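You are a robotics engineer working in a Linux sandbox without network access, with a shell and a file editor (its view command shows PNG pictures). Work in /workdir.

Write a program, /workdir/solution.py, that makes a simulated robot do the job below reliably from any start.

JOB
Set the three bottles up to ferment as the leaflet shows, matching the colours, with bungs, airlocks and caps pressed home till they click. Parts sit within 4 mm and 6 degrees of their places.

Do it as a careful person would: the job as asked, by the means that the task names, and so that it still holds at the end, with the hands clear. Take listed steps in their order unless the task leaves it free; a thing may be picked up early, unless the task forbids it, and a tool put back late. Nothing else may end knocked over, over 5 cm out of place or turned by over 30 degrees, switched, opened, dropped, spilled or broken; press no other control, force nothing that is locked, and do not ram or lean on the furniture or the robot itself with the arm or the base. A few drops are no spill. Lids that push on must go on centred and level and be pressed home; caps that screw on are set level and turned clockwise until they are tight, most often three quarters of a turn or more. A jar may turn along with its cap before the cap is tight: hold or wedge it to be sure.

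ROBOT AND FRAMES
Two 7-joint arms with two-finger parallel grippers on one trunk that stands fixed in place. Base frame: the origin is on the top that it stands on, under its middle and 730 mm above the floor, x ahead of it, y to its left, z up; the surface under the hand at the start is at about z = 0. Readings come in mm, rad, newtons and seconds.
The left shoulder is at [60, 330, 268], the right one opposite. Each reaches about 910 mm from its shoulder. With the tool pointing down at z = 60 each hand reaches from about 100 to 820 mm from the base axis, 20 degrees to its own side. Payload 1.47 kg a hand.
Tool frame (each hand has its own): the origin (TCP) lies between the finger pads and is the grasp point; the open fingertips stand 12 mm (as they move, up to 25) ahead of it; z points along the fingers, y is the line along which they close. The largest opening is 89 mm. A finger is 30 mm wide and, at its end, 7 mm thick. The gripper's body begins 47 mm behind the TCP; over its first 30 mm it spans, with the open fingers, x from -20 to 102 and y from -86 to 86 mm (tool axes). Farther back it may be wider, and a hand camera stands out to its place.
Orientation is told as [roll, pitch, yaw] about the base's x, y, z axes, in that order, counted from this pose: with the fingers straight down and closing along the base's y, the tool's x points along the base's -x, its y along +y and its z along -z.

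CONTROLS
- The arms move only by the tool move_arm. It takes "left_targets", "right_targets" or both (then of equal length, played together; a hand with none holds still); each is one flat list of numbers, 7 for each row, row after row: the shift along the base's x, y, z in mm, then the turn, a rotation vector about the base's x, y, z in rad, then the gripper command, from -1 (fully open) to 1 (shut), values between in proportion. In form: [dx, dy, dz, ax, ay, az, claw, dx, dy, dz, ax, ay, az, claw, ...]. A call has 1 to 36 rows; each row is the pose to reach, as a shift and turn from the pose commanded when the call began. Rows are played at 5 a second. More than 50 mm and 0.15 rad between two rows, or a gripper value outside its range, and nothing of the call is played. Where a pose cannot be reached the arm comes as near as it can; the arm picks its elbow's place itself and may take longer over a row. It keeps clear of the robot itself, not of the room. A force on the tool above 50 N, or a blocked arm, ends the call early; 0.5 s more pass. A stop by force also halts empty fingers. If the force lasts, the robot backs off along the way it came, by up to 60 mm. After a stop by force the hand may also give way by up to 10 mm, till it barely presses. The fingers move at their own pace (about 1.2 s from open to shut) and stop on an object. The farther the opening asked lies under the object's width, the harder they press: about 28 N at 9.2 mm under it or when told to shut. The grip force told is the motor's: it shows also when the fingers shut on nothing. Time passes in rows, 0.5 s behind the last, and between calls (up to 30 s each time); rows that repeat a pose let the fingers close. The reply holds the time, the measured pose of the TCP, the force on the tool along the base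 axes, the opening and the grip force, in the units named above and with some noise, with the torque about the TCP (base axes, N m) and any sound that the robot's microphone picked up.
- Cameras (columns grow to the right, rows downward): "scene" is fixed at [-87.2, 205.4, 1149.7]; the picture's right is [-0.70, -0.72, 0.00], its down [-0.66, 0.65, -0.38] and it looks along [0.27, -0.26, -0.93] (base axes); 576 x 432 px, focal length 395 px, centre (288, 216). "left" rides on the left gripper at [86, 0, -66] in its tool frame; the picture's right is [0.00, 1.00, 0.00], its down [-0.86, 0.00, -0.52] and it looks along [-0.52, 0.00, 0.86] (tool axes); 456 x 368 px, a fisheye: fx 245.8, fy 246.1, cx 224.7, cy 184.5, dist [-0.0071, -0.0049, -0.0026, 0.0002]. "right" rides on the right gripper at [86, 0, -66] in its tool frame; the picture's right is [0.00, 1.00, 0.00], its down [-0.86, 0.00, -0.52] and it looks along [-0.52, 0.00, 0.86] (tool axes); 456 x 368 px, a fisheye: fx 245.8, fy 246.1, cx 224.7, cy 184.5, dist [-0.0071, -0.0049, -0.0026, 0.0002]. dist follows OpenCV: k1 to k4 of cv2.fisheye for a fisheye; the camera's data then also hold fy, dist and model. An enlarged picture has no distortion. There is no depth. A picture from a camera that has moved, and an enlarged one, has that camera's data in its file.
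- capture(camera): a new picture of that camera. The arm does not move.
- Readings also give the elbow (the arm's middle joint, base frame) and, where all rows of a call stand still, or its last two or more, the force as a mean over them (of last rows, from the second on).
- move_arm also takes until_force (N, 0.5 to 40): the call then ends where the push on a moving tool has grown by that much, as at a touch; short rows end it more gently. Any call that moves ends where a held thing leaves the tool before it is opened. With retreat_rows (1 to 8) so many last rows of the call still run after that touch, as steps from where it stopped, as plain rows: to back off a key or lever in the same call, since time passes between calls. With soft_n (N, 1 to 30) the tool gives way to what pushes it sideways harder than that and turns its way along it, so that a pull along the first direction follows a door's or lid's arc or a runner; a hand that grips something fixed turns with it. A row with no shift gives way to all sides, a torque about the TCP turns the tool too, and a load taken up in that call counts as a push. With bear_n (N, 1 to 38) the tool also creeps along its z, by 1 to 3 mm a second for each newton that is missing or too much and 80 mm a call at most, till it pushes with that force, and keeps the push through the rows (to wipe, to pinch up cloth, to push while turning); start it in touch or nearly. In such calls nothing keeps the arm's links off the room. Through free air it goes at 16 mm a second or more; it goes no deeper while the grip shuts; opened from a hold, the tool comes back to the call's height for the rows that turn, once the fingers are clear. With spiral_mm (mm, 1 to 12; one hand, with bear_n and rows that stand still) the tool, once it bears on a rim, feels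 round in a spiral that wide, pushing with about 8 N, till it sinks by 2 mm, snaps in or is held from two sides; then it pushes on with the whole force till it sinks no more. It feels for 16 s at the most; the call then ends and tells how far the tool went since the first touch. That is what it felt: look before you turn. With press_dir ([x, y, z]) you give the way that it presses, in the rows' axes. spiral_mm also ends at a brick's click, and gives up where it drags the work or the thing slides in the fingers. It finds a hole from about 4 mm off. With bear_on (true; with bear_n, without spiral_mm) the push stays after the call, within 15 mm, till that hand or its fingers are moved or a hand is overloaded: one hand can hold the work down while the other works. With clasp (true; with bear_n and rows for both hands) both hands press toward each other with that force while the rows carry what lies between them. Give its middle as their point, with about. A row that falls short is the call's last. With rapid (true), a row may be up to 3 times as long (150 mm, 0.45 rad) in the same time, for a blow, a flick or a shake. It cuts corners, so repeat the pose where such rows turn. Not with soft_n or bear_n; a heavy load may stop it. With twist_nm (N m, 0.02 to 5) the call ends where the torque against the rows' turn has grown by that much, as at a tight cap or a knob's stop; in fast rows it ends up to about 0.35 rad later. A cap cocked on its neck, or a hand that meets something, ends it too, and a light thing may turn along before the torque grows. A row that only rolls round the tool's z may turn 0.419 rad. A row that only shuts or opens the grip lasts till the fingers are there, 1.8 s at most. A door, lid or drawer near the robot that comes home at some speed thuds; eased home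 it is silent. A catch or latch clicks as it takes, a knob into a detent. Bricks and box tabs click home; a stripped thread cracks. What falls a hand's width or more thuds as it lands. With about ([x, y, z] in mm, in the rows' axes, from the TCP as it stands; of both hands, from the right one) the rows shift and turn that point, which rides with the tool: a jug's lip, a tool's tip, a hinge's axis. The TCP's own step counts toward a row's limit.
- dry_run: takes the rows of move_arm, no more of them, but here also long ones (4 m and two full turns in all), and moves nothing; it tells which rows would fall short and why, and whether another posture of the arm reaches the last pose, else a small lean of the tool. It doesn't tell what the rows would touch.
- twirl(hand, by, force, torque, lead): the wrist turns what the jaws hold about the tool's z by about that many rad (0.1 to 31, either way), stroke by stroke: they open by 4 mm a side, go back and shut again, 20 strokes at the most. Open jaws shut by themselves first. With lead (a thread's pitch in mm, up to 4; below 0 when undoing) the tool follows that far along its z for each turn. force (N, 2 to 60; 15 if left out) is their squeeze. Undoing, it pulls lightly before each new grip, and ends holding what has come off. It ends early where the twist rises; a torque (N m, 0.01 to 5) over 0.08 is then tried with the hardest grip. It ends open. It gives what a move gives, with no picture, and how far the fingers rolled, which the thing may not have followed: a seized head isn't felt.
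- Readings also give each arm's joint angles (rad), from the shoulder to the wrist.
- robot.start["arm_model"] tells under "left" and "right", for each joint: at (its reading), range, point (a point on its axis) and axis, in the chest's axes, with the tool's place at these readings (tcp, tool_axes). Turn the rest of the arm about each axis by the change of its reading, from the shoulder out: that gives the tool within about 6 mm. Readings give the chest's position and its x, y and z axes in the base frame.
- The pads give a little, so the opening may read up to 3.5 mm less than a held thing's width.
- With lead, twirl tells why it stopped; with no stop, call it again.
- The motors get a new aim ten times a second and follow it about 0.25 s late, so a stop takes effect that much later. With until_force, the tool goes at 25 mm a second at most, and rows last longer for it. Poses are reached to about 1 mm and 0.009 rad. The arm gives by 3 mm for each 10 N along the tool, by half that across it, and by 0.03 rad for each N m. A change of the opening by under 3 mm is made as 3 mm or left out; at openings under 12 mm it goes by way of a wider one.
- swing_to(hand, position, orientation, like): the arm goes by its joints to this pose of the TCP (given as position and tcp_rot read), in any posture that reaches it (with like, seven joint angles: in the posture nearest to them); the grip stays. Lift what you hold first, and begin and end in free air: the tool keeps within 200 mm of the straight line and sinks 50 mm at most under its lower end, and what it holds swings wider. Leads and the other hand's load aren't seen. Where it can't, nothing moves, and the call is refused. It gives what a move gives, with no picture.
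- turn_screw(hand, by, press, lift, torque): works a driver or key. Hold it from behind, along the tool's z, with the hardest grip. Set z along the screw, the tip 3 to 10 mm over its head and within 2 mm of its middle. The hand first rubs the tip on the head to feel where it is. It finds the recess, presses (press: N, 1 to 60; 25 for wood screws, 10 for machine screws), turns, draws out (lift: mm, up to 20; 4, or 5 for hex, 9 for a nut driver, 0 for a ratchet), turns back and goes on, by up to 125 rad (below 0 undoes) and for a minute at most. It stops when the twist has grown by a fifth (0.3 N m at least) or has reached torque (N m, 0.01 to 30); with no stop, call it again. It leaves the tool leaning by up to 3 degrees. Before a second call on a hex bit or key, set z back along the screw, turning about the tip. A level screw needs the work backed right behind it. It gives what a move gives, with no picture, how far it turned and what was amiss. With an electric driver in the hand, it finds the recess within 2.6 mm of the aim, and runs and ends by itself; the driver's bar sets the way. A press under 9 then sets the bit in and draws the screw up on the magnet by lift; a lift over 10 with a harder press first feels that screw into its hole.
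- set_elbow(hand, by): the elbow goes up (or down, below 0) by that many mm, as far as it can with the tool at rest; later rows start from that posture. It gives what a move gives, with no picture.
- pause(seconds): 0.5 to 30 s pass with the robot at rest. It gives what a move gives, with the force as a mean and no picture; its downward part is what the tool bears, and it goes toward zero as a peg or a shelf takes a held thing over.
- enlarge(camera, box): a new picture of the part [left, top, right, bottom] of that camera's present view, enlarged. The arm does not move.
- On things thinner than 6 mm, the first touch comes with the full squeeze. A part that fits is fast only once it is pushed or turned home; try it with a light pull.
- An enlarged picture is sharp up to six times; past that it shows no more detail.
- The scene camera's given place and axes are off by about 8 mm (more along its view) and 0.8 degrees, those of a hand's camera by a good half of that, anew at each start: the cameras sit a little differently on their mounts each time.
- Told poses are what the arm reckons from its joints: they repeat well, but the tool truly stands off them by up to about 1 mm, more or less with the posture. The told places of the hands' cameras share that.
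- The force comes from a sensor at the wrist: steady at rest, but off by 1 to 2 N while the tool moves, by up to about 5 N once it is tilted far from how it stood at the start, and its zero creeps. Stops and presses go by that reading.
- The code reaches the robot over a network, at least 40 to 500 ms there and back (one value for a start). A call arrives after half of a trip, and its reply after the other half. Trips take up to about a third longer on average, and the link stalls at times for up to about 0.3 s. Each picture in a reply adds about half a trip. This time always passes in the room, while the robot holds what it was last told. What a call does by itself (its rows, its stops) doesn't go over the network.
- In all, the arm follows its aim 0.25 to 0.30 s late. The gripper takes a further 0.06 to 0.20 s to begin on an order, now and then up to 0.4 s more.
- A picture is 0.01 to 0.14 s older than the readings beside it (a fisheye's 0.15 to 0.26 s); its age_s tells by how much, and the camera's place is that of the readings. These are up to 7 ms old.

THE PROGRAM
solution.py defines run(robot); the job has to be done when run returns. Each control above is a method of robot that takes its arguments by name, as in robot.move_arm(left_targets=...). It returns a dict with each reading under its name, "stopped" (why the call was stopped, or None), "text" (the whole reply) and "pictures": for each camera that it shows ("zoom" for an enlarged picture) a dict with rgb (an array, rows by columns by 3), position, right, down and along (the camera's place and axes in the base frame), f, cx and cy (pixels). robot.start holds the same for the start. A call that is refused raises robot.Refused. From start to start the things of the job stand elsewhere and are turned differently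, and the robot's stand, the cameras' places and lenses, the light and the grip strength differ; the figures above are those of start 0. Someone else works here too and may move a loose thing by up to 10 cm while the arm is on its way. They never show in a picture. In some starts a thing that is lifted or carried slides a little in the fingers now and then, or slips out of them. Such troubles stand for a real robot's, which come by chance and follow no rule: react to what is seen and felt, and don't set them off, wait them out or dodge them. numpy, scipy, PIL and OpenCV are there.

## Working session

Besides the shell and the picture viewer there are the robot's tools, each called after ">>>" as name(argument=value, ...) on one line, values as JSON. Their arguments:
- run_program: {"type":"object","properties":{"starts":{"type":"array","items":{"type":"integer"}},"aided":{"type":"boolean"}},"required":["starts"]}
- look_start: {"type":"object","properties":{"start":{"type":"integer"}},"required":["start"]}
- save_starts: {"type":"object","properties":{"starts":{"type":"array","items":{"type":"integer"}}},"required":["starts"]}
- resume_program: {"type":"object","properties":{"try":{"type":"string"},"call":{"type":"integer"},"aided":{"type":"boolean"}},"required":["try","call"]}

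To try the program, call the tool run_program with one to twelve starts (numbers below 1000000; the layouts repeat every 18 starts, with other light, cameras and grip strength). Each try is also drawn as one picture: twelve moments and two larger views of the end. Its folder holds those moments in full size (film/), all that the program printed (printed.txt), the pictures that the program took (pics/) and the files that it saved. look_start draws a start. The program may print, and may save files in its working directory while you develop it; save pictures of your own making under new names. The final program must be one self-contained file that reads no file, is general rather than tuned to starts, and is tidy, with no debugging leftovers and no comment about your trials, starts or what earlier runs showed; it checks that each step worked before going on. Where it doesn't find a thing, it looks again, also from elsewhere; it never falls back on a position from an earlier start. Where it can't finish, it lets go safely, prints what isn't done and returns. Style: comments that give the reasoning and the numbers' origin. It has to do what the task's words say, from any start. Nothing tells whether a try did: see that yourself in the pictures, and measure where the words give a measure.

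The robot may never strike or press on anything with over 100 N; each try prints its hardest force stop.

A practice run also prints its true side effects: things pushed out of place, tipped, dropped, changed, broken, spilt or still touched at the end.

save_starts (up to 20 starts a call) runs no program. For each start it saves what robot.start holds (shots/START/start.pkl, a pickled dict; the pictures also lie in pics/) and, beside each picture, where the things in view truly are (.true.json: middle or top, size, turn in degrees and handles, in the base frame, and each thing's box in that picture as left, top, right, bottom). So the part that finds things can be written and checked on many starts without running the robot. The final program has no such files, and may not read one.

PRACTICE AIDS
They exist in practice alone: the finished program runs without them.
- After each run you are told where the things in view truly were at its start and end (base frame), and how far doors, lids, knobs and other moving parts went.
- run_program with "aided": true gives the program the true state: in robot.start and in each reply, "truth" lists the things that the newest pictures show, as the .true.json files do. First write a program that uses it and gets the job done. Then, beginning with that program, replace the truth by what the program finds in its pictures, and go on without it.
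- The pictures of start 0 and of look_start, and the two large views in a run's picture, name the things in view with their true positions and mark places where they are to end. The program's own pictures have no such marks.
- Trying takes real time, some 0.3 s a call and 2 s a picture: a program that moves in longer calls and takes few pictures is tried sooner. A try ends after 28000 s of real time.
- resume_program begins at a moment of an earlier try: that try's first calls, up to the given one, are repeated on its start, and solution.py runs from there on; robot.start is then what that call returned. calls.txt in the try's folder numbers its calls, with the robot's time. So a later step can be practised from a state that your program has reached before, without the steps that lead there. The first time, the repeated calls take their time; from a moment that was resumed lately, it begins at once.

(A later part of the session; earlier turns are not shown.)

```bash
cd /workdir; cat src/c_view.py src/d_arm.py
```

```text
# ---------------------------------------------------------------------------- pictures

# Hue, its spread (degrees) and the least saturation of each colour, once the picture has
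# been divided by the grey of the bare top.
HUES = {"purple": (288, 22, 0.25), "yellow": (46, 9, 0.5), "green": (116, 24, 0.25),
        "red": (6, 8, 0.3), "blue": (209, 14, 0.25), "wood": (24, 8, 0.35),
        "plum": (338, 22, 0.15), "cider": (40, 7, 0.35), "gooseberry": (79, 14, 0.28)}
FAR = 1e4
COARSE = 4  # pixels to a cell of a picture's map of what hides what


def ramp(value, low, high):
    return np.clip((value - low) / (high - low), 0, 1)


def sample(image, pixels):
    """An image's values at many places, interpolated."""
    flat = np.float32(pixels).reshape(-1, 2)
    padded = np.zeros((-(-len(flat) // 1024) * 1024 or 1024, 2), np.float32)
    padded[:len(flat)] = flat
    out = cv2.remap(image, padded.reshape(-1, 1024, 2), None, cv2.INTER_LINEAR,
                    borderMode=cv2.BORDER_REPLICATE)
    return out.reshape(len(padded), -1)[:len(flat)].reshape(pixels.shape[:-1] + image.shape[2:])


class View:
    """A picture of a hand's camera (a fisheye) or an enlarged part of one (a pinhole)."""

    def __init__(self, picture, arm, robot_balls=None):
        self.rgb, self.arm, self.robot_balls = picture["rgb"], arm, robot_balls
        self.size = np.array(self.rgb.shape[1::-1])
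        self.told_place = np.array(picture["position"], float)
        u, _, vt = np.linalg.svd(np.array([picture[k] for k in ("right", "down", "along")]).T)
        self.told_axes = u @ vt
        self.focal = np.array([picture["f"], picture.get("fy", picture["f"])])
        self.centre = np.array([picture["cx"], picture["cy"]]) - 0.5
        self.bend = [*picture["dist"][::-1], 1] if picture.get("model") == "fisheye" else None
        self.maps, self.depth = {}, None
        self.remount(arm.mount)

    def remount(self, mount):
        self.eye = self.told_place + self.told_axes @ mount[:3]
        self.axes = self.told_axes @ turn(mount[3:])

    def project(self, points):
        seen = (points - self.eye) @ self.axes
        if self.bend is None:
            return self.centre + self.focal * seen[..., :2] / np.maximum(seen[..., 2:], 1e-3)
        out = np.maximum(np.hypot(seen[..., :1], seen[..., 1:2]), 1e-9)
        angle = np.minimum(np.arctan2(out, seen[..., 2:]), 1.5)  # far outside the picture
        return self.centre + self.focal * seen[..., :2] / out * angle * np.polyval(self.bend,
                                                                                   angle ** 2)

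    def holds(self, pixels, border=0):
        return ((pixels >= border) & (pixels <= self.size - 1 - border)).all(-1)

    @cached_property
    def image(self):
        """The picture with the bare top at 1, which takes out the light's level and cast."""
        return cv2.GaussianBlur(np.float32(self.rgb / self.arm.grey), (0, 0), 0.8)

    @cached_property
    def grain(self):
        """The usual change of colour over two pixels, in the picture's middle."""
        middle = self.image[40:-40:2, 40:-40]
        return np.median(length(middle[:, 2:] - middle[:, :-2])) + 0.002

    def cue(self, name):
        """How much each pixel looks like this, from 0 to 1."""
        if name not in self.maps:
            hue, saturation, value = cv2.split(cv2.cvtColor(self.image, cv2.COLOR_RGB2HSV))
            if name == "light":
                self.maps[name] = self.image.min(2)
            elif name == "white":
                lightness = value / self.top_light(saturation, value)
                self.maps[name] = ramp(lightness, 1.05, 1.3) * ramp(saturation, 0.36, 0.2)
            else:
                middle, spread, least = HUES[name]
                off = np.abs((hue - middle + 180) % 360 - 180)
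                self.maps[name] = (ramp(off, 1.4 * spread, 0.8 * spread)
                                   * ramp(saturation, 0.6 * least, 1.2 * least))
        return self.maps[name]

    def top_light(self, saturation, value):
        """The brightness of the bare top round each pixel; it varies by a third over the top."""
        saturation, value = saturation[::COARSE, ::COARSE], value[::COARSE, ::COARSE]
        blur = min(50 * self.focal[0] / self.eye[2] / COARSE, 40)  # 50 mm on the top
        bare = np.float32((saturation < 0.14) & (value > 0.6) & (self.depth > FAR / 2))
        light = value
        for _ in range(4):  # white things count less in each round
            light = ((cv2.GaussianBlur(np.minimum(value, 1.08 * light) * bare, (0, 0), blur) + 0.002)
                     / (cv2.GaussianBlur(bare, (0, 0), blur) + 0.002))
        return cv2.resize(light, tuple(self.size))

    def rays(self):
        """The direction of each cell of COARSE pixels."""
        cells = np.dstack(np.meshgrid(*[np.arange(0, n, COARSE) for n in self.size]))
        flat = (cells - self.centre) / self.focal
        out = np.maximum(np.linalg.norm(flat, axis=2, keepdims=True), 1e-9)
        angle = np.arctan(out) if self.bend is None else out / np.polyval(self.bend, out ** 2)
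        return np.dstack([flat / out * np.sin(angle), np.cos(angle)]) @ self.axes.T

    def screen(self, balls, boxes=()):
        """Note how far each ray gets before it meets the robot or one of these things."""
        rays = np.float32(self.rays())
        balls = np.vstack([self.robot_balls, *balls])
        offsets, radii = balls[:, :3] - self.eye, balls[:, 3] + np.minimum(balls[:, 4], 6)
        distances = np.linalg.norm(offsets, axis=1)
        self.depth = np.full(rays.shape[:2], FAR, np.float32)
        self.maps.pop("white", None)
        for offset, radius, distance in zip(np.float32(offsets), radii, distances):
            if distance > radius + 18:  # nearer ones are the camera's own housing
                self.depth[(rays @ offset > np.sqrt(distance ** 2 - radius ** 2))
                           & (self.depth > distance)] = distance
        for box in boxes:
            start, way = (self.eye - box.centre) @ box.axes, rays @ box.axes + 1e-9
            sides = np.stack([(-start - box.half) / way, (-start + box.half) / way])
            near, far = sides.min(0).max(2), sides.max(0).min(2)
            self.depth = np.float32(np.where((near < far) & (near > 0),
                                             np.minimum(near, self.depth), self.depth))
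        if self.bend is not None:  # the fisheye's corners are black
            self.depth[rays @ self.axes[:, 2] < np.cos(58 * DEGREE)] = 0

    def shows(self, points, pixels, beyond=0):
        """Which points lie in the picture with nothing before them, nor so far beyond."""
        shown = self.holds(pixels, 4)
        if self.depth is not None:
            column, row = np.int32(pixels[shown] / COARSE + 0.5).T
            distance = np.linalg.norm(points[shown] - self.eye, axis=-1)
            shown[shown] = self.depth[row, column] > distance + beyond
        return shown

    def edges(self, points, normals, cue, reach):
        """Look for an edge within reach (mm) across each point of an outline.

        Gives the edge's pixel, the picture's direction across it divided by the pixels per
        mm, and a weight from 0 (no edge) to 1.
        """
        pixels = self.project(points)
        tangents = unit(np.cross(normals, points - self.eye))
        along = unit(self.project(points + 0.1 * tangents) - pixels)
        across = along[:, ::-1] * [1, -1]
        scale = np.sum((self.project(points + 0.1 * normals) - pixels) * across, 1) * 10
        across, scale = across * np.sign(scale)[:, None], np.maximum(np.abs(scale), 1e-3)
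        half = int(np.ceil(reach * np.median(scale))) + 4
        offsets = np.arange(-half, half + 1)
        line = pixels[:, None] + across[:, None] * offsets[:, None]
        colours = sum(sample(self.image, line + along[:, None] * a) for a in (-1.5, 0, 1.5)) / 3
        strength = np.linalg.norm(colours[:, 4:-2] - colours[:, 2:-4], axis=2)
        if cue == "white":
            light = colours.min(2)
            strength = np.maximum(light[:, 2:-4] - light[:, 4:-2], 0)
        elif cue != "glass":  # a change of colour counts only where the thing's own colour ends
            own = sample(self.cue(cue), line)
            strength = strength * np.maximum(own[:, :-6] - own[:, 6:], 0)
        offsets = offsets[3:-3]
        best = np.argmax(strength * np.exp(-(offsets / half) ** 2), 1).clip(1, len(offsets) - 2)
        left, peak, right = (strength[np.arange(len(points)), best + k] for k in (-1, 0, 1))
        fine = np.clip((left - right) / np.minimum(2 * (left - 2 * peak + right), -1e-9), -0.5, 0.5)
        # Grain alone peaks at twice its median; the faintest edges of glass reach four times.
        weight = ramp(peak / self.grain, 2.2, 5) if cue == "glass" else ramp(peak, 0, 0.08)
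        return pixels + across * (offsets[best] + fine)[:, None], across / scale[:, None], weight


def top_grey(views):
    """The colour of the bare top: the median over the middle of the work place."""
    x, y = grid(np.arange(150, 600, 10), np.arange(-350, 550, 10))
    colours = []
    for view in views:
        pixels = view.project(np.column_stack([x, y, 0 * x]))
        colours.append(sample(view.rgb, pixels[view.holds(pixels, 40)]))
    return np.median(np.vstack(colours), 0)


def adjust(misses, weights, state, spread, tolerance):
    """One robust Gauss-Newton step; the state is drawn to 0 with the given spreads."""
    miss = misses(state)
    slope = np.column_stack([(misses(state + 1e-3 * step) - miss) * 1e3
                             for step in np.diag(spread)])
    change = np.zeros(len(state))
    for _ in range(6):
        weight = weights / (1 + ((miss + slope @ change) / tolerance) ** 2) ** 2
        change = np.linalg.solve(slope.T @ (slope * weight[:, None]) + np.eye(len(state)),
                                 -slope.T @ (weight * miss) - state / spread)
    return state + change * spread


def sight_outline(part, view, reach, cue=None):
    """The part's outline in its own frame, and the edges that the view shows along it."""
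    axes = axes_round(part.axis)
    gap = max(1.5, 1.5 * np.linalg.norm(view.eye - part.middle) / view.focal[0])
    points, normals = part.kind.shape.outline((view.eye - part.origin) @ axes, gap)
    points, normals = part.origin + points @ axes.T, normals @ axes.T
    shown = view.shows(points, view.project(points))
    if shown.sum() < 5:
        return None
    return (points[shown], *view.edges(points[shown], normals[shown], cue or part.kind.rim, reach))


def fit(part, views, shift, twist=0.0, reaches=(4, 2, 1), cue=None, axes=np.eye(3)):
    """Move a part so that its outline lies on the edges in the views.

    shift (mm) and twist (rad) tell how far off it may be along and round the given axes.
    Gives the part, and the share of its outline that lies on an edge.
    """
    spread = np.concatenate([np.ones(3) * shift, np.ones(3) * twist]) + 1e-6
    state, middle = np.zeros(6), part.middle

    def misses(state):
        rotation, centre = turn(axes @ state[3:]), middle + axes @ state[:3]
        return np.concatenate([np.sum((view.project(centre + arms @ rotation.T) - pixels) * across, 1)
                               for view, arms, pixels, across, _ in seen])

    for reach in reaches:
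        now, seen = part.moved(axes @ state[:3], axes @ state[3:]), []
        for view in views:
            if sighting := sight_outline(now, view, reach, cue):
                seen.append((view, (sighting[0] - now.middle) @ turn(axes @ state[3:]), *sighting[1:]))
        if not seen:
            return part, 0.0
        weights = np.concatenate([s[-1] for s in seen])
        # Half a pixel is as near as an edge can be told; the model's own error is 0.3 mm.
        pixel = np.linalg.norm(np.vstack([s[3] for s in seen]), axis=1)
        state = adjust(misses, weights, state, spread, np.maximum(0.3 + pixel / 2, reach / 3))
    support = np.mean(weights / (1 + (misses(state) / (0.6 + pixel / 2)) ** 4))
    return part.moved(axes @ state[:3], axes @ state[3:]), support


def fit_mount(views, ring):
    """Fit the camera's mount and a ring's place to views from several sides and heights.

    Gives the mount, and the median distance of the edges from the outline.
    """
    start = views[0].arm.mount

    def misses(state):
        for view in views:
            view.remount(start + state[:6])
        return np.concatenate([np.sum((view.project(points + state[6:]) - pixels) * across, 1)
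                               for view, points, pixels, across, _ in seen])

    spread = np.array([5] * 3 + [DEGREE] * 3 + [8, 8, 0.01])
    state = np.zeros(len(spread))
    for reach in (10, 8, 6, 4, 3, 2, 1, 1):
        seen = []
        for view in views:
            view.remount(start + state[:6])
            if sighting := sight_outline(ring.moved(state[6:]), view, reach):
                seen.append((view, sighting[0] - state[6:], *sighting[1:]))
        weights = np.concatenate([s[-1] for s in seen])
        state = adjust(misses, weights, state, spread, max(0.25, reach / 4))
    return start + state[:6], np.median(np.abs(misses(state))[weights > 0.5])


# ---------------------------------------------------------------------------- the arms

FULL_OPENING = 89.0
REST_AXES = np.diag([-1.0, 1.0, -1.0])  # the tool's axes at roll = pitch = yaw = 0


def fingertip(opening):
    """How far the tips stand ahead of the TCP: 12 when open, more as the 55 mm links swing."""
    return np.sqrt(55 ** 2 - (opening / 2 - 9) ** 2) - 30


def balls_in_box(low, high, radius, margin):
    """Balls (x, y, z, radius, margin) that fill the skin of a box."""
    spans = [np.linspace(a + radius, b - radius, int(np.ceil((b - a) / radius / 1.6 - 0.25)))
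             if b - a > 2 * radius else np.array([(a + b) / 2]) for a, b in zip(low, high)]
    centres = np.column_stack(grid(*spans))
    skin = ((centres == centres.min(0)) | (centres == centres.max(0))).any(1)
    return [(*centre, radius, margin) for centre in centres[skin]]


def balls_on_line(start, end, radius, margin):
    count = int(np.linalg.norm(np.subtract(end, start)) / radius) + 2
    return [(*centre, radius, margin) for centre in np.linspace(start, end, count)]


# The margin that each ball wants round it grows with the distance from the fingertips,
# as does the error of its place. Housing, plug, camera and wrist, in the tool frame:
HAND_BODY = np.array(
    balls_in_box((-21, -50, -110), (30, 50, -47), 13, 7)
    + balls_in_box((-34, -46, -150), (36, 46, -100), 17, 8)
    + balls_in_box((-56, -17, -116), (-30, 17, -79), 10, 7)
    + balls_in_box((76, -15, -89), (106, 15, -55), 10, 6)
    + balls_on_line((40, 0, -112), (85, 0, -85), 11, 6)
    + balls_on_line((0, 0, -160), (0, 0, -255), 43, 10))
# A finger from its pad's tip: a plate 30 wide and 7 thick, a boss behind it, and the links.
FINGER = np.array(
    balls_in_box((-15, 0, -37), (15, 7, 0), 3.5, 1)
    + balls_on_line((0, 7, -16), (0, 9, -40), 7, 1.5)
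    + balls_on_line((0, 16, -42), (0, 38, -74), 11, 4))


def finger_balls(opening):
    """Both fingers at one opening, or at each of many."""
    shift = np.stack(np.broadcast_arrays(0, opening / 2, fingertip(opening), 0, 0), -1)
    one = FINGER + shift[..., None, :]
    return np.concatenate([one, one * [1, -1, 1, 1, 1]], -2)


def hand_balls(opening):
    return np.vstack([finger_balls(opening), HAND_BODY])


def carried(balls, position, axes):
    """Balls of the tool frame at many poses: an array (pose, ball, 5)."""
    out = np.array(np.broadcast_to(balls, (len(position), *balls.shape[-2:])))
    out[..., :3] = position[:, None] + balls[..., :3] @ np.swapaxes(axes, 1, 2)
    return out


class Chain:
    """The kinematics of one arm, from the model that the robot tells, for many postures."""

    def __init__(self, start, hand):
        model = start["arm_model"][hand]
        chest, axes = np.array(start["chest position"]), np.array(start["chest axes"])
        self.zero = np.array(model["at"])
        self.limits = np.array(model["range"])
        self.points = chest + np.array(model["point"]) @ axes
        self.directions = unit(np.array(model["axis"]) @ axes)
        self.tcp = chest + np.array(model["tcp"]) @ axes
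        self.axes = (np.array(model["tool_axes"]) @ axes).T
        self.shoulder = self.points[0]
        self.foot = self.shoulder * [1, 1, 0]

    def forward(self, q):
        """TCP, tool axes, and each joint's point and direction."""
        rotation, shift = np.tile(np.eye(3), (len(q), 1, 1)), np.zeros((len(q), 3))
        points, directions = [], []
        for point, direction, angle in zip(self.points, self.directions, (q - self.zero).T):
            points.append(rotation @ point + shift)
            directions.append(rotation @ direction)
            rotation = rotation @ turn(angle[:, None] * direction)
            shift = points[-1] - rotation @ point
        return (rotation @ self.tcp + shift, rotation @ self.axes,
                np.stack(points, 1), np.stack(directions, 1))

    def _improve(self, q, position, axes, free, spin):
        """One damped least-squares step; 300 mm of shift count as much as 1 rad."""
        tcp, now, points, directions = self.forward(q)
        rolls, z = directions, now[:, None, :, 2]
        if spin:
            miss = turn_between(now, axes)
        else:
            miss = np.cross(now[..., 2], axes[..., 2])
            rolls = directions - z * np.sum(directions * z, -1, keepdims=True)
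        miss = np.hstack([(position - tcp) / 300, miss])
        slope = np.concatenate([np.cross(directions, tcp[:, None] - points) / 300, rolls], 2)
        slope = slope * np.array(free)[:, None]
        gram = np.swapaxes(slope, 1, 2) @ slope + 3e-4 * np.eye(6)
        step = (slope @ np.linalg.solve(gram, miss[..., None]))[..., 0]
        step /= np.maximum(1, np.abs(step).max(1, keepdims=True) / 0.4)
        return q + step, np.linalg.norm(miss, axis=1) < 0.005

    def solve(self, position, axes):
        """The postures with the elbow straight up (third joint at 0), and which are valid."""
        wrist = position - 250 * axes[..., 2] - self.shoulder
        q = np.tile([0.0, 0.0, 0.0, 2.0, 0.0, 1.1, 0.0], (len(position), 1))
        q[:, 0] = heading_of(wrist) * np.sign(self.directions[0, 2])
        for _ in range(18):
            q, reached = self._improve(q, position, axes, [1, 1, 0, 1, 1, 1, 0], False)
        _, now, _, directions = self.forward(q)
        q[:, 6] = np.sum(turn_between(now, axes) * directions[:, 6], 1)
        q[:, 4] = wrap(q[:, 4])
        return q, reached & self.allows(q)

    def follow(self, q, position, axes):
        """The postures after a short straight move: the arm changes its joints least."""
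        for _ in range(5):
            q, reached = self._improve(q, position, axes, [1] * 7, True)
        return q, reached & self.allows(q)

    def allows(self, q):
        """Clear of the joints' limits, and of full stretch, which the elbow has at 0.35 rad."""
        inside = (q > self.limits[:, 0] + 0.1) & (q < self.limits[:, 1] - 0.1)
        return inside.all(1) & (q[:, 3] > 0.7)

    def strain(self, q):
        """A cost for postures near those bounds, where corrections may no longer fit in."""
        slack = np.minimum(q - self.limits[:, 0], self.limits[:, 1] - q).min(1)
        return 6 * np.maximum(0.45 - slack, 0) + 6 * np.maximum(1.2 - q[:, 3], 0)

    def link_balls(self, q):
        """Upper arm, forearm and wrist: an array (posture, ball, 5).

        The links are about 46 mm in radius, and step aside at the shoulder, the elbow and
        the wrist, along those joints' axes.
        """
        _, _, points, directions = self.forward(q)
        mirror = np.sign(self.directions[0, 2])
        shoulder, top, elbow, wrist, flange = (points[:, i] for i in (0, 2, 3, 4, 6))
        upper, fore = directions[:, 2] * mirror, directions[:, 4] * mirror
        aside = [directions[:, i] * mirror * step for i, step in ((1, 85), (3, -80), (5, -68))]
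        corners = [shoulder, shoulder + aside[0], shoulder + aside[0] + 110 * upper,
                   top - 130 * upper, top - 40 * upper, elbow, elbow + aside[1],
                   wrist - 280 * fore + aside[1], wrist - 260 * fore, wrist - 180 * fore,
                   wrist - 110 * fore, wrist - 70 * fore + aside[2], wrist + aside[2], wrist,
                   flange]
        centres = [c for a, b in zip(corners, corners[1:]) for c in (a, (a + b) / 2)]
        return np.dstack([np.stack(centres, 1), np.tile([48.0, 12.0], (len(q), len(centres), 1))])


class Link:
    """The robot, with its last readings and the sounds heard since they were last cleared."""

    def __init__(self, robot):
        self.robot, self.readings, self.sounds = robot, dict(robot.start), []

    def call(self, control, **arguments):
        try:
            reply = getattr(self.robot, control)(**arguments)
        except self.robot.Refused as refusal:
            raise Blocked(f"{control} was refused: {refusal}") from None
        self.readings.update(reply)
        if reply.get("heard"):
            self.sounds.append(str(reply["heard"]))
        return reply

    def clicked(self):
        return any(word in sound for sound in self.sounds for word in ("snap", "click"))


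class Arm:
    """One arm with its hand and camera.

    Rows count from the commanded pose, round which the measured one plays by 0.6 mm, so
    the commanded pose is kept here.
    """

    def __init__(self, link, name):
        self.link, self.name = link, name
        self.chain = Chain(link.robot.start, name)
        self.position, self.axes = self.measured()
        self.asked_opening = FULL_OPENING
        self.mount = np.zeros(6)  # the camera's error: shift and turn in its own axes
        self.grey = None          # the colour of the bare top in this camera
        self.load = None          # the part in the fingers, in the tool frame
        self.parked = None        # the posture in which it waits for the other arm
        self.way_out = None       # the height from which it has come down to a place
        self.still = False
        self.first_picture, self.first_pose = link.robot.start["pictures"][name], self.measured()

    def reading(self, key):
        return np.array(self.link.readings[f"{self.name}_{key}"], float)

    @property
    def posture(self):
        return self.reading("joint angles")

    @property
    def opening(self):
        return float(self.reading("width"))

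    def measured(self):
        rotation = Rotation.from_euler("xyz", self.reading("tcp_rot")).as_matrix()
        return self.reading("position"), rotation @ REST_AXES

    def carried(self):
        """The load in the base frame."""
        return self.load.out_of(*self.measured())

    def camera(self):
        """The data that a picture taken now would come with."""
        (position, axes), (first_position, first_axes) = self.measured(), self.first_pose
        rotation, first = axes @ first_axes.T, self.first_picture
        return {**first, **{key: rotation @ first[key] for key in ("right", "down", "along")},
                "position": position + rotation @ (first["position"] - first_position)}

    def rows(self, position, axes, step, hold):
        shift, twist = position - self.position, turn_between(self.axes, axes)
        count = int(max(np.linalg.norm(shift) / step, np.linalg.norm(twist) / 0.13)) + 1
        claw = float(np.clip(1 - 2 * self.asked_opening / FULL_OPENING, -1, 1))
        shares = [(i + 1) / count for i in range(count)] + [1] * hold
        return [float(v) for share in shares for v in (*shift * share, *twist * share, claw)]

    def move(self, position, axes=None, step=40, hold=0, until_force=None):
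        """Go straight to a pose. With until_force, tells whether it ended at a touch."""
        axes = self.axes if axes is None else axes
        step = max(step, length(position - self.position) / 32)  # 36 rows at most
        arguments = {f"{self.name}_targets": self.rows(position, axes, step, hold)}
        if until_force:
            arguments["until_force"] = until_force
        touched = self.arrive(self.link.call("move_arm", **arguments), position, axes, until_force)
        self.still = hold > 1 and not touched
        return touched

    def arrive(self, reply, position, axes, guarded=False):
        """Where the tool stops or falls short, the commanded pose is the one that it got to."""
        there, its_axes = self.measured()
        short = length(there - position) > 10 or length(turn_between(its_axes, axes)) > 0.1
        self.position, self.axes = (there, its_axes) if reply["stopped"] or short else (position, axes)
        self.still = False
        if reply["stopped"] and not guarded:
            raise Mishap(str(reply["stopped"]).split(";")[0])
        if short and not reply["stopped"]:
            raise Blocked(f"the {self.name} arm fell short of a pose")
        return bool(reply["stopped"])

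    def settle(self):
        """Let the arm be still for longer than a picture's age."""
        if not self.still:
            self.move(self.position, hold=0)
            self.still = True

    def set_opening(self, opening):
        if opening != self.asked_opening:
            self.asked_opening = opening
            self.move(self.position)

    def swing(self, q, halvings=2):
        """Go to a posture by the joints, which leaves no doubt about elbow and wrist.

        A swing that is refused, as too wide or too near the robot, is made in halves. A
        quarter of one is so short that a straight move takes the same path.
        """
        position, axes = (a[0] for a in self.chain.forward(q[None])[:2])
        angles = Rotation.from_matrix(axes @ REST_AXES).as_euler("xyz")
        try:
            reply = self.link.call("swing_to", hand=self.name, position=position.tolist(),
                                   orientation=angles.tolist(), like=q.tolist())
        except Blocked:
            if halvings:
                self.swing((self.posture + q) / 2, halvings - 1)
                self.swing(q, halvings - 1)
            else:
                self.move(position, axes, step=20)
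        else:
            self.arrive(reply, position, axes)

    def balls(self):
        """The whole arm as it stands, without its load."""
        position, axes = self.measured()
        hand = carried(hand_balls(self.opening), position[None], axes[None])
        return np.vstack([hand[0], self.chain.link_balls(self.posture[None])[0]])
```

```bash
cd /workdir; cat src/e_world.py; cat src/h_look.py
```

```text
# ---------------------------------------------------------------------------- clearance

# Room beyond the margins of the balls: what a swing needs, as its path is only known to a
# few mm, what it should have, and beyond what more is of no use.
ENOUGH, AMPLE, ROOMY = 6.0, 15.0, 30.0
JOINT_WEIGHTS = np.array([1, 1, 1, 0.8, 0.5, 0.5, 0.25])  # by how far each joint moves the hand


@dataclass
class Box:
    centre: np.ndarray
    half: tuple
    axes: np.ndarray = field(default_factory=lambda: np.eye(3))

    def distance(self, points):
        out = np.abs((points - self.centre) @ self.axes) - self.half
        deepest = np.maximum(np.maximum(out[..., 0], out[..., 1]), out[..., 2])
        return length(np.maximum(out, 0)) + np.minimum(deepest, 0)


@dataclass
class Drum:
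    """A cylinder, or with a bore a tube."""
    centre: np.ndarray
    axis: np.ndarray
    radius: float
    half: float
    bore: float = -np.inf

    def distance(self, points):
        offset = points - self.centre
        along = offset @ self.axis
        out = np.sqrt(np.maximum(length(offset) ** 2 - along ** 2, 0))
        out, along = np.maximum(out - self.radius, self.bore - out), np.abs(along) - self.half
        return np.where((out > 0) & (along > 0), np.sqrt(out ** 2 + along ** 2), np.maximum(out, along))


@dataclass
class Ball:
    centre: np.ndarray
    radius: float

    def distance(self, points):
        return length(points - self.centre) - self.radius


def column(place, radius, low, high, bore=-np.inf):
    return Drum(np.array([place[0], place[1], (low + high) / 2]), UP, radius, (high - low) / 2, bore)


def slab(top):
    """Everything under a height."""
    return Box(UP * (top - 500), (5000, 5000, 500))


def drums_of(parts):
    return [Drum(part.at((low + high) / 2), part.axis, radius, (high - low) / 2)
            for part in parts for radius, low, high in part.kind.drums]


def clearance(balls, obstacles):
    """For each pose of an array (pose, ball, 5), the least room beyond the wanted margins."""
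    room = np.full(len(balls), ROOMY)
    for first in range(0, balls.shape[1], 26):  # neighbours are ruled out together
        bunch = balls[:, first:first + 26]
        centres, need = bunch[..., :3], bunch[..., 3] + bunch[..., 4]
        middle = centres.mean(1)
        extent = (length(centres - middle[:, None]) + need).max(1)
        for obstacle in obstacles:
            near = obstacle.distance(middle) - extent < room
            if near.any():
                room[near] = np.minimum(room[near],
                                        (obstacle.distance(centres[near]) - need[near]).min(1))
    return room


def robot_obstacles(arm, other, posture):
    """What of the robot is in an arm's way: mast, feet, and the other arm in this posture."""
    out = [Box(np.array([-30, 0, 75]), (75, 50, 75)), Box(np.array([-75, 0, 450]), (75, 40, 450))]
    for foot in (arm.chain.foot, other.chain.foot):
        out += [column(foot, 64, 0, 12), column(foot, 53, 0, 315)]
    hand = carried(np.array([(0, 0, -30, 90, 0), (70, 0, -75, 45, 0), (0, 0, -130, 65, 0),
                             (0, 0, -210, 50, 0)]), *other.chain.forward(posture[None])[:2])
    links = other.chain.link_balls(posture[None])
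    return out + [Ball(ball[:3], ball[3] + 10) for ball in np.hstack([hand, links])[0]]


def arm_balls(chain, q, balls):
    """The hand, given as balls, and the links at some postures: (posture, ball, 5)."""
    position, axes, _, _ = chain.forward(q)
    links = chain.link_balls(q)[:, 9:]  # from the elbow on: the rest rises from the foot
    return np.hstack([carried(balls, position, axes), links])


def polar_of(chain, q):
    """A posture as radius, bearing, height, heading against the bearing, and tilt."""
    position, axes = (a[0] for a in chain.forward(q[None])[:2])
    offset = position - chain.foot
    heading, tilt = heading_and_tilt(axes)
    bearing = heading_of(offset)
    return np.array([np.hypot(*offset[:2]), bearing, offset[2], wrap(heading - bearing), tilt])


def solve_polar(chain, rows):
    radius, bearing, height, heading, tilt = np.atleast_2d(rows).T
    position = chain.foot + level(bearing) * radius[:, None] + np.outer(height, UP)
    return chain.solve(position, tool_axes(bearing + heading, tilt))


class Journey:
    """The search for postures that take an arm to a goal posture clear of obstacles."""

    def __init__(self, arm, goal, obstacles):
        self.chain, self.load, self.start, self.goal = arm.chain, arm.load, arm.posture, goal
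        self.liquid = arm.load is not None and arm.load.kind.family == "bottle"
        self.balls = hand_balls(max(arm.opening, arm.asked_opening))
        if arm.load:
            self.balls = np.vstack([self.balls, arm.load.balls(5)])
        ends = np.array([self.start, goal])
        self.polar = [polar_of(self.chain, q) for q in ends]
        self.poses = list(zip(*self.chain.forward(ends)[:2]))
        at_ends = arm_balls(self.chain, ends, self.balls)
        rooms = [(obstacle, clearance(at_ends, [obstacle])) for obstacle in obstacles]
        self.near = [(obstacle, room) for obstacle, room in rooms if room.min() < AMPLE + 2]
        self.far = [obstacle for obstacle, room in rooms if room.min() >= AMPLE + 2]

    def room(self, *stops):
        """The least room on the swings through these postures.

        A thing that is near at an end doesn't count while it recedes by 1 in 10 from there.
        """
        passed = np.vstack([np.linspace(a, b, int(np.abs(b - a).max() / 0.05) + 2)
                            for a, b in zip(stops, stops[1:])])
        position, axes, _, _ = self.chain.forward(passed)
        if self.liquid and (axes @ self.load.axis)[:, 2].min() < np.cos(20 * DEGREE):
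            return -np.inf
        away = np.array([length((position - there)[:, :2]) + 100 * length(turn_between(its, axes))
                         for there, its in self.poses])
        swept = arm_balls(self.chain, passed, self.balls)
        least = clearance(swept, self.far).min()
        for obstacle, at_ends in self.near:
            room = clearance(swept, [obstacle])
            least = room[room < (at_ends[:, None] - 2 + 0.1 * away).min(0)].min(initial=least)
        return least

    def plain_ways(self):
        """Ways round the arm's own foot, ever higher and nearer to it.

        The heading never passes 180 degrees against the bearing, where the last joint ends.
        """
        ways = [[]]
        for height, farthest in ((0, 900), (330, 560), (400, 520), (470, 470), (540, 400)):
            for keep in (1,) if self.liquid else (1, 0):
                raised = [np.array([np.clip(r, 240, farthest), bearing, max(z, height),
                                    np.clip(heading, -2.6, 2.6), tilt * keep])
                          for r, bearing, z, heading, tilt in self.polar]
                ways += [raised[:1], raised[1:], raised]
        for way in ways:
            rows = []
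            for a, b in zip(self.polar[:1] + way, way + self.polar[1:]):
                # Short legs stay near the straight line, and keep a bottle in a tilted hand level.
                rolls = abs(b[3] - a[3]) * (self.liquid and max(abs(a[4]), abs(b[4])) > 0.1)
                legs = int(max(abs(b[1] - a[1]) / 0.9, rolls / 0.8)) + 1
                rows += list(np.linspace(a, b, legs + 1)[1:])
            stops, valid = solve_polar(self.chain, rows)
            if valid[:-1].all():
                yield [*stops[:-1], self.goal]

    def winding_way(self, count=900):
        """Grow a tree from each end toward random postures till the two meet (RRT-connect)."""
        random = np.random.default_rng(0)
        shares = np.clip(random.uniform(-0.7, 1.7, (count, 5)), 0, 1)
        shares[::2] = shares[::2, :1]
        spread = np.array([90, 0.2, 0, 0.4, 0 if self.liquid else 0.15])
        rows = (self.polar[0] + shares * (self.polar[1] - self.polar[0])
                + random.uniform(0, 1, (count, 1)) * random.normal(0, spread, (count, 5)))
        rows[:, 2] += random.uniform(0, 1, count) * np.maximum(480 - rows[:, 2], 60)
        aims, valid = solve_polar(self.chain, rows)
        trees = [[[self.start]], [[self.goal]]]  # each branch is its postures from the root on
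        for turn_number, aim in enumerate(aims[valid]):
            for tree in trees[::1 if turn_number % 2 else -1]:
                branch = min(tree, key=lambda branch: length((branch[-1] - aim) * JOINT_WEIGHTS))
                steps = int(np.abs((aim - branch[-1]) * JOINT_WEIGHTS).max() / 0.15) + 1
                grown = len(tree)
                for q in np.linspace(branch[-1], aim, steps + 1)[1:]:
                    if self.room(branch[-1], q) < ENOUGH:
                        break
                    branch = branch + [q]
                    tree.append(branch)
                if len(tree) == grown:
                    break
                aim = branch[-1]
                if all(np.allclose(other[-1][-1], aim) for other in trees):
                    return self.shortened(trees[0][-1] + trees[1][-1][::-1])
        return None

    def shortened(self, stops):
        """The way without its start, and without the stops that one swing can pass over."""
        way = stops[:1]
        while len(stops) > 1:
            reach = next((k for k in range(len(stops) - 1, 1, -1)
                          if abs(stops[k][0] - stops[0][0]) < 0.9
                          and self.room(stops[0], stops[k]) >= ENOUGH), 1)
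            stops = stops[reach:]
            way.append(stops[0])
        return way[1:]

    def way(self):
        """The first plain way with ample room, else the best with enough, else a winding one."""
        best, best_room = None, ENOUGH
        for stops in self.plain_ways():
            room = self.room(self.start, *stops)
            if room >= AMPLE:
                return stops
            if room > best_room:
                best, best_room = stops, room
        return best or self.winding_way()


# ---------------------------------------------------------------------------- looking

# Poses round an arm's own foot as radius, bearing, height, heading and tilt (degrees), for
# the left arm; the right arm's are mirrored. The camera looks straight down at tilt 31 and
# back toward the foot at tilt 0. At 360 the hand clears everything on the top.
SURVEY = [(400, -60, 360, 0, 25), (340, -25, 370, 0, 31), (340, 5, 370, 0, 31),
          (330, 10, 370, 0, 0), (330, -20, 370, 0, 0), (350, -55, 370, 0, 0)]
OUTER_SURVEY = [(340, 40, 370, 0, 31), (330, 55, 370, 0, 0)]  # no wall stands on the left
ELSEWHERE = (40, -9, 0, 25, 0)
PARKED = {"left": (380, 60, 450, 0, 0), "right": (250, 35, 480, 0, 0)}
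TUCKED = (250, 5, 480, 0, 0)  # for the right arm, while the wall's place is not known


def corners_round(parts, margin):
    """The corners of a box round each ball of these parts."""
    balls = np.vstack([part.balls(margin) for part in parts])
    signs = np.column_stack(grid([-1, 1], [-1, 1], [-1, 1]))
    return (balls[:, None, :3] + signs * (0.7 * balls[:, 3] + margin)[:, None, None]).reshape(-1, 3)


class Surveyor:
    """The two arms as carriers of cameras, and the scene that they have seen."""

    def __init__(self, robot):
        self.link = Link(robot)
        self.arms = self.left, self.right = Arm(self.link, "left"), Arm(self.link, "right")
        for arm in self.arms:
            arm.parked = self.polar_posture(arm, PARKED[arm.name])
        self.scene = None
        # Till the top has been seen: anything up to the leaflet's height, and a near wall.
        self.feared = [slab(290), Box(np.array([0, -1060, 0]), (2000, 500, 2000))]

    def other(self, arm):
        return self.right if arm is self.left else self.left

    def obstacles(self, arm, without=None):
        other = self.other(arm)
        if self.scene is None:
            return self.feared + robot_obstacles(arm, other, other.posture)
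        parts = [part for part in self.scene.parts() if part is not without]
        return self.scene.obstacles(arm, parts, other.posture)

    def polar_posture(self, arm, pose):
        mirror = 1 if arm is self.left else -1
        q, _ = solve_polar(arm.chain, np.multiply(pose, [1, mirror * DEGREE, 1, DEGREE, DEGREE]))
        return q[0]

    def hover(self, arm, point, height, heading):
        """Go over a point with the fingers down; the heading (degrees) counts from outward."""
        offset = point - arm.chain.foot
        radius = np.clip(length(offset[:2]), 260, 560)
        q, _ = solve_polar(arm.chain, [radius, heading_of(offset), height, heading * DEGREE, 0])
        self.travel(arm, q[0])

    def travel(self, arm, goal):
        if np.abs(goal - arm.posture).max() < 0.05:
            return
        stops = Journey(arm, goal, self.obstacles(arm)).way()
        if stops is None and arm.position[2] < 300:  # nothing on the top overhangs
            arm.move(arm.position + UP * 80, until_force=8)
            stops = Journey(arm, goal, self.obstacles(arm)).way()
        if stops is None:
            raise Blocked(f"the {arm.name} arm has no clear way")
        for q in stops:
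            arm.swing(q)

    def take_turn(self, arm, goal):
        """One arm at a time works over the top; the other waits at its side."""
        self.travel(self.other(arm), self.other(arm).parked)
        self.travel(arm, goal)

    def robot_balls(self):
        feet = [balls_on_line(foot + UP * 25, foot + UP * 280, 50, 6) + [(*foot, 64, 4)]
                for foot in (arm.chain.foot for arm in self.arms)]
        return np.vstack([self.left.balls(), self.right.balls(), *feet])

    def capture(self, arm):
        arm.settle()
        picture = self.link.call("capture", camera=arm.name)["pictures"][arm.name]
        return View(picture, arm, self.robot_balls())

    def enlarge(self, arm, points):
        """An enlarged picture that takes in these points."""
        arm.settle()
        whole = View(arm.camera(), arm)
        pixels = whole.project(points)
        low = np.clip(np.floor(pixels.min(0)), 0, whole.size - 40)
        high = np.clip(np.ceil(pixels.max(0)), low + 40, whole.size)
        reply = self.link.call("enlarge", camera=arm.name, box=[int(v) for v in (*low, *high)])
        return View(reply["pictures"]["zoom"], arm, self.robot_balls())

    def sweep(self, arm, shift=0):
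        """Pictures of an arm's half of the top; the shift gives other points of view."""
        views = []
        for pose in SURVEY + (OUTER_SURVEY if arm is self.left else []):
            self.travel(arm, self.polar_posture(arm, np.add(pose, np.multiply(shift, ELSEWHERE))))
            views.append(self.capture(arm))
        if arm.grey is None:
            arm.grey = top_grey(views)
        return views

    def calibrate(self, arm, rings):
        """Turn the hand over the nearest ring at two heights: only a true mount fits all views."""
        ring = min(rings, key=lambda ring: length(ring.origin - arm.chain.foot))
        whole, close = [], []
        for height, headings in ((330, (-120, 0, 120)), (200, (150, 50, -50, -150))):
            for heading in headings:
                self.hover(arm, ring.origin, height, heading)
                whole.append(self.capture(arm))
                close.append(self.enlarge(arm, corners_round([ring], 22)))
        arm.mount, miss = fit_mount(close, ring)
        if miss > 0.5:
            raise Mishap(f"the {arm.name} camera could not be calibrated")
        return whole

    def first_survey(self, shift):
        """Calibrate both cameras and find what stands fixed. Gives the pictures."""
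        for arm in self.arms:
            arm.move(arm.position + UP * max(0, 380 - arm.position[2]))
        self.travel(self.right, self.polar_posture(self.right, TUCKED))
        views = self.sweep(self.left, shift)
        for view in views:
            view.screen([])
        rings = find_rings(Plans(views))
        # Over the tray nothing is taller than a bottle; the leaflet stands behind it.
        self.feared[:1] = [slab(160), Box(rings[1].origin + [430, 0, 0], (300, 2000, 270))]
        views += self.calibrate(self.left, rings)
        self.travel(self.left, self.left.parked)
        views += self.sweep(self.right, shift) + self.calibrate(self.right, rings)
        for view in views:
            view.remount(view.arm.mount)
            view.screen([])
        plans = Plans(views)
        rings = [fit(ring, nearest_views(views, ring, 8), (5, 5, 0))[0] for ring in find_rings(plans)]
        bench = Bench(rings, [arm.chain.foot for arm in self.arms])
        bench.find_leaflet(plans)
        bench.find_rack(plans)
        self.scene = Scene(self.arms, bench)
        return views

    def survey(self, shift):
        """Look at the whole top, and take stock of the parts anew."""
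        if self.scene is None:
            views = self.first_survey(shift)
        else:
            views = []
            for arm in self.arms:
                self.travel(self.other(arm), self.other(arm).parked)
                views += self.sweep(arm, shift)
        self.take_stock(views)
        for part in self.scene.loose:
            self.tell_ends(part)

    def take_stock(self, views):
        """Find the parts that are still wanted."""
        scene, found = self.scene, []
        wanted = [kind for step in scene.undone() for kind, _ in step]
        placed = sum(scene.stacks, [])
        # Bottles come first, since they hide much; the rings have the colours of the wines.
        for kinds, alike in ((BOTTLES, scene.bench.rings),
                             ([*BUNGS, FLOAT, CAP, THERMOMETER, AIRLOCK], [])):
            for view in views:
                view.screen([part.balls(3) for part in placed + found + alike], scene.bench.leaflet)
            plans = Plans(views)
            for kind in kinds:
                if kind in wanted:
                    found += find_parts(plans, scene.bench, kind, wanted.count(kind),
                                        placed + found, scene.missed)
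        scene.loose = found

    def view_end(self, part):
        """An enlarged picture of a lying part's top end, 30 degrees from overhead."""
        headings = heading_of(part.axis) + np.array([0, -30, 30]) * DEGREE
        position = (part.middle + 150 * part.axis) * [1, 1, 0] + UP * 340
        for arm in sorted(self.arms, key=lambda arm: length(position - arm.chain.shoulder)):
            q, valid = arm.chain.solve(np.tile(position, (3, 1)), tool_axes(headings, 0))
            valid &= clearance(arm_balls(arm.chain, q, hand_balls(FULL_OPENING)),
                               self.scene.obstacles(arm, self.scene.parts())) > ENOUGH
            if valid.any() and length(position - arm.chain.shoulder) > 250:
                self.take_turn(arm, q[valid][0])
                return self.enlarge(arm, corners_round([part], 15))
        raise Blocked(f"no camera can look at the end of the {part.kind.name}")

    def tell_ends(self, part):
        """Find out which end of a lying float or cap is the open one."""
        for way in (part, flipped(part)) if part.kind in HOLLOW and not stands(part) else ():
            with suppress(Blocked):
                view = self.screened(self.view_end(way), part)
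                way, trust = recognise([way], [view], self.scene.bench)
                if trust > 0.35 and (hollow := looks_hollow(way, view)) is not None:
                    part.take_pose(flipped(way) if hollow else way)
                    return

    def screened(self, view, part):
        """The view, with all that may hide this part noted in it."""
        others = [other for other in self.scene.parts() if other is not part]
        others += [view.arm.carried()] if view.arm.load else []
        view.screen([other.balls(1) for other in others], self.scene.bench.leaflet)
        return view

    def miss(self, part):
        self.scene.missed.append(part)
        raise Mishap(f"the {part.kind.name} is not where it was")

    def review(self, arm):
        """Make sure that the loose parts near the hand are where they were seen.

        Gives the picture. A part that doesn't show well in it is looked at enlarged.
        """
        view, bench = self.capture(arm), self.scene.bench
        for part in self.scene.loose:
            points = part.balls(0)[:, :3]
            pixels = view.project(points)
            if (length((part.middle - arm.position)[:2]) < 230 and view.holds(pixels, 30).all()
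                    and self.screened(view, part).shows(points, pixels).all()
                    and not confirm(part, [view], bench, (6, 3, 1.5))):
                close = self.screened(self.enlarge(arm, corners_round([part], 15)), part)
                if not confirm(part, [close], bench, (8, 4, 2)):
                    self.miss(part)
        return view
```

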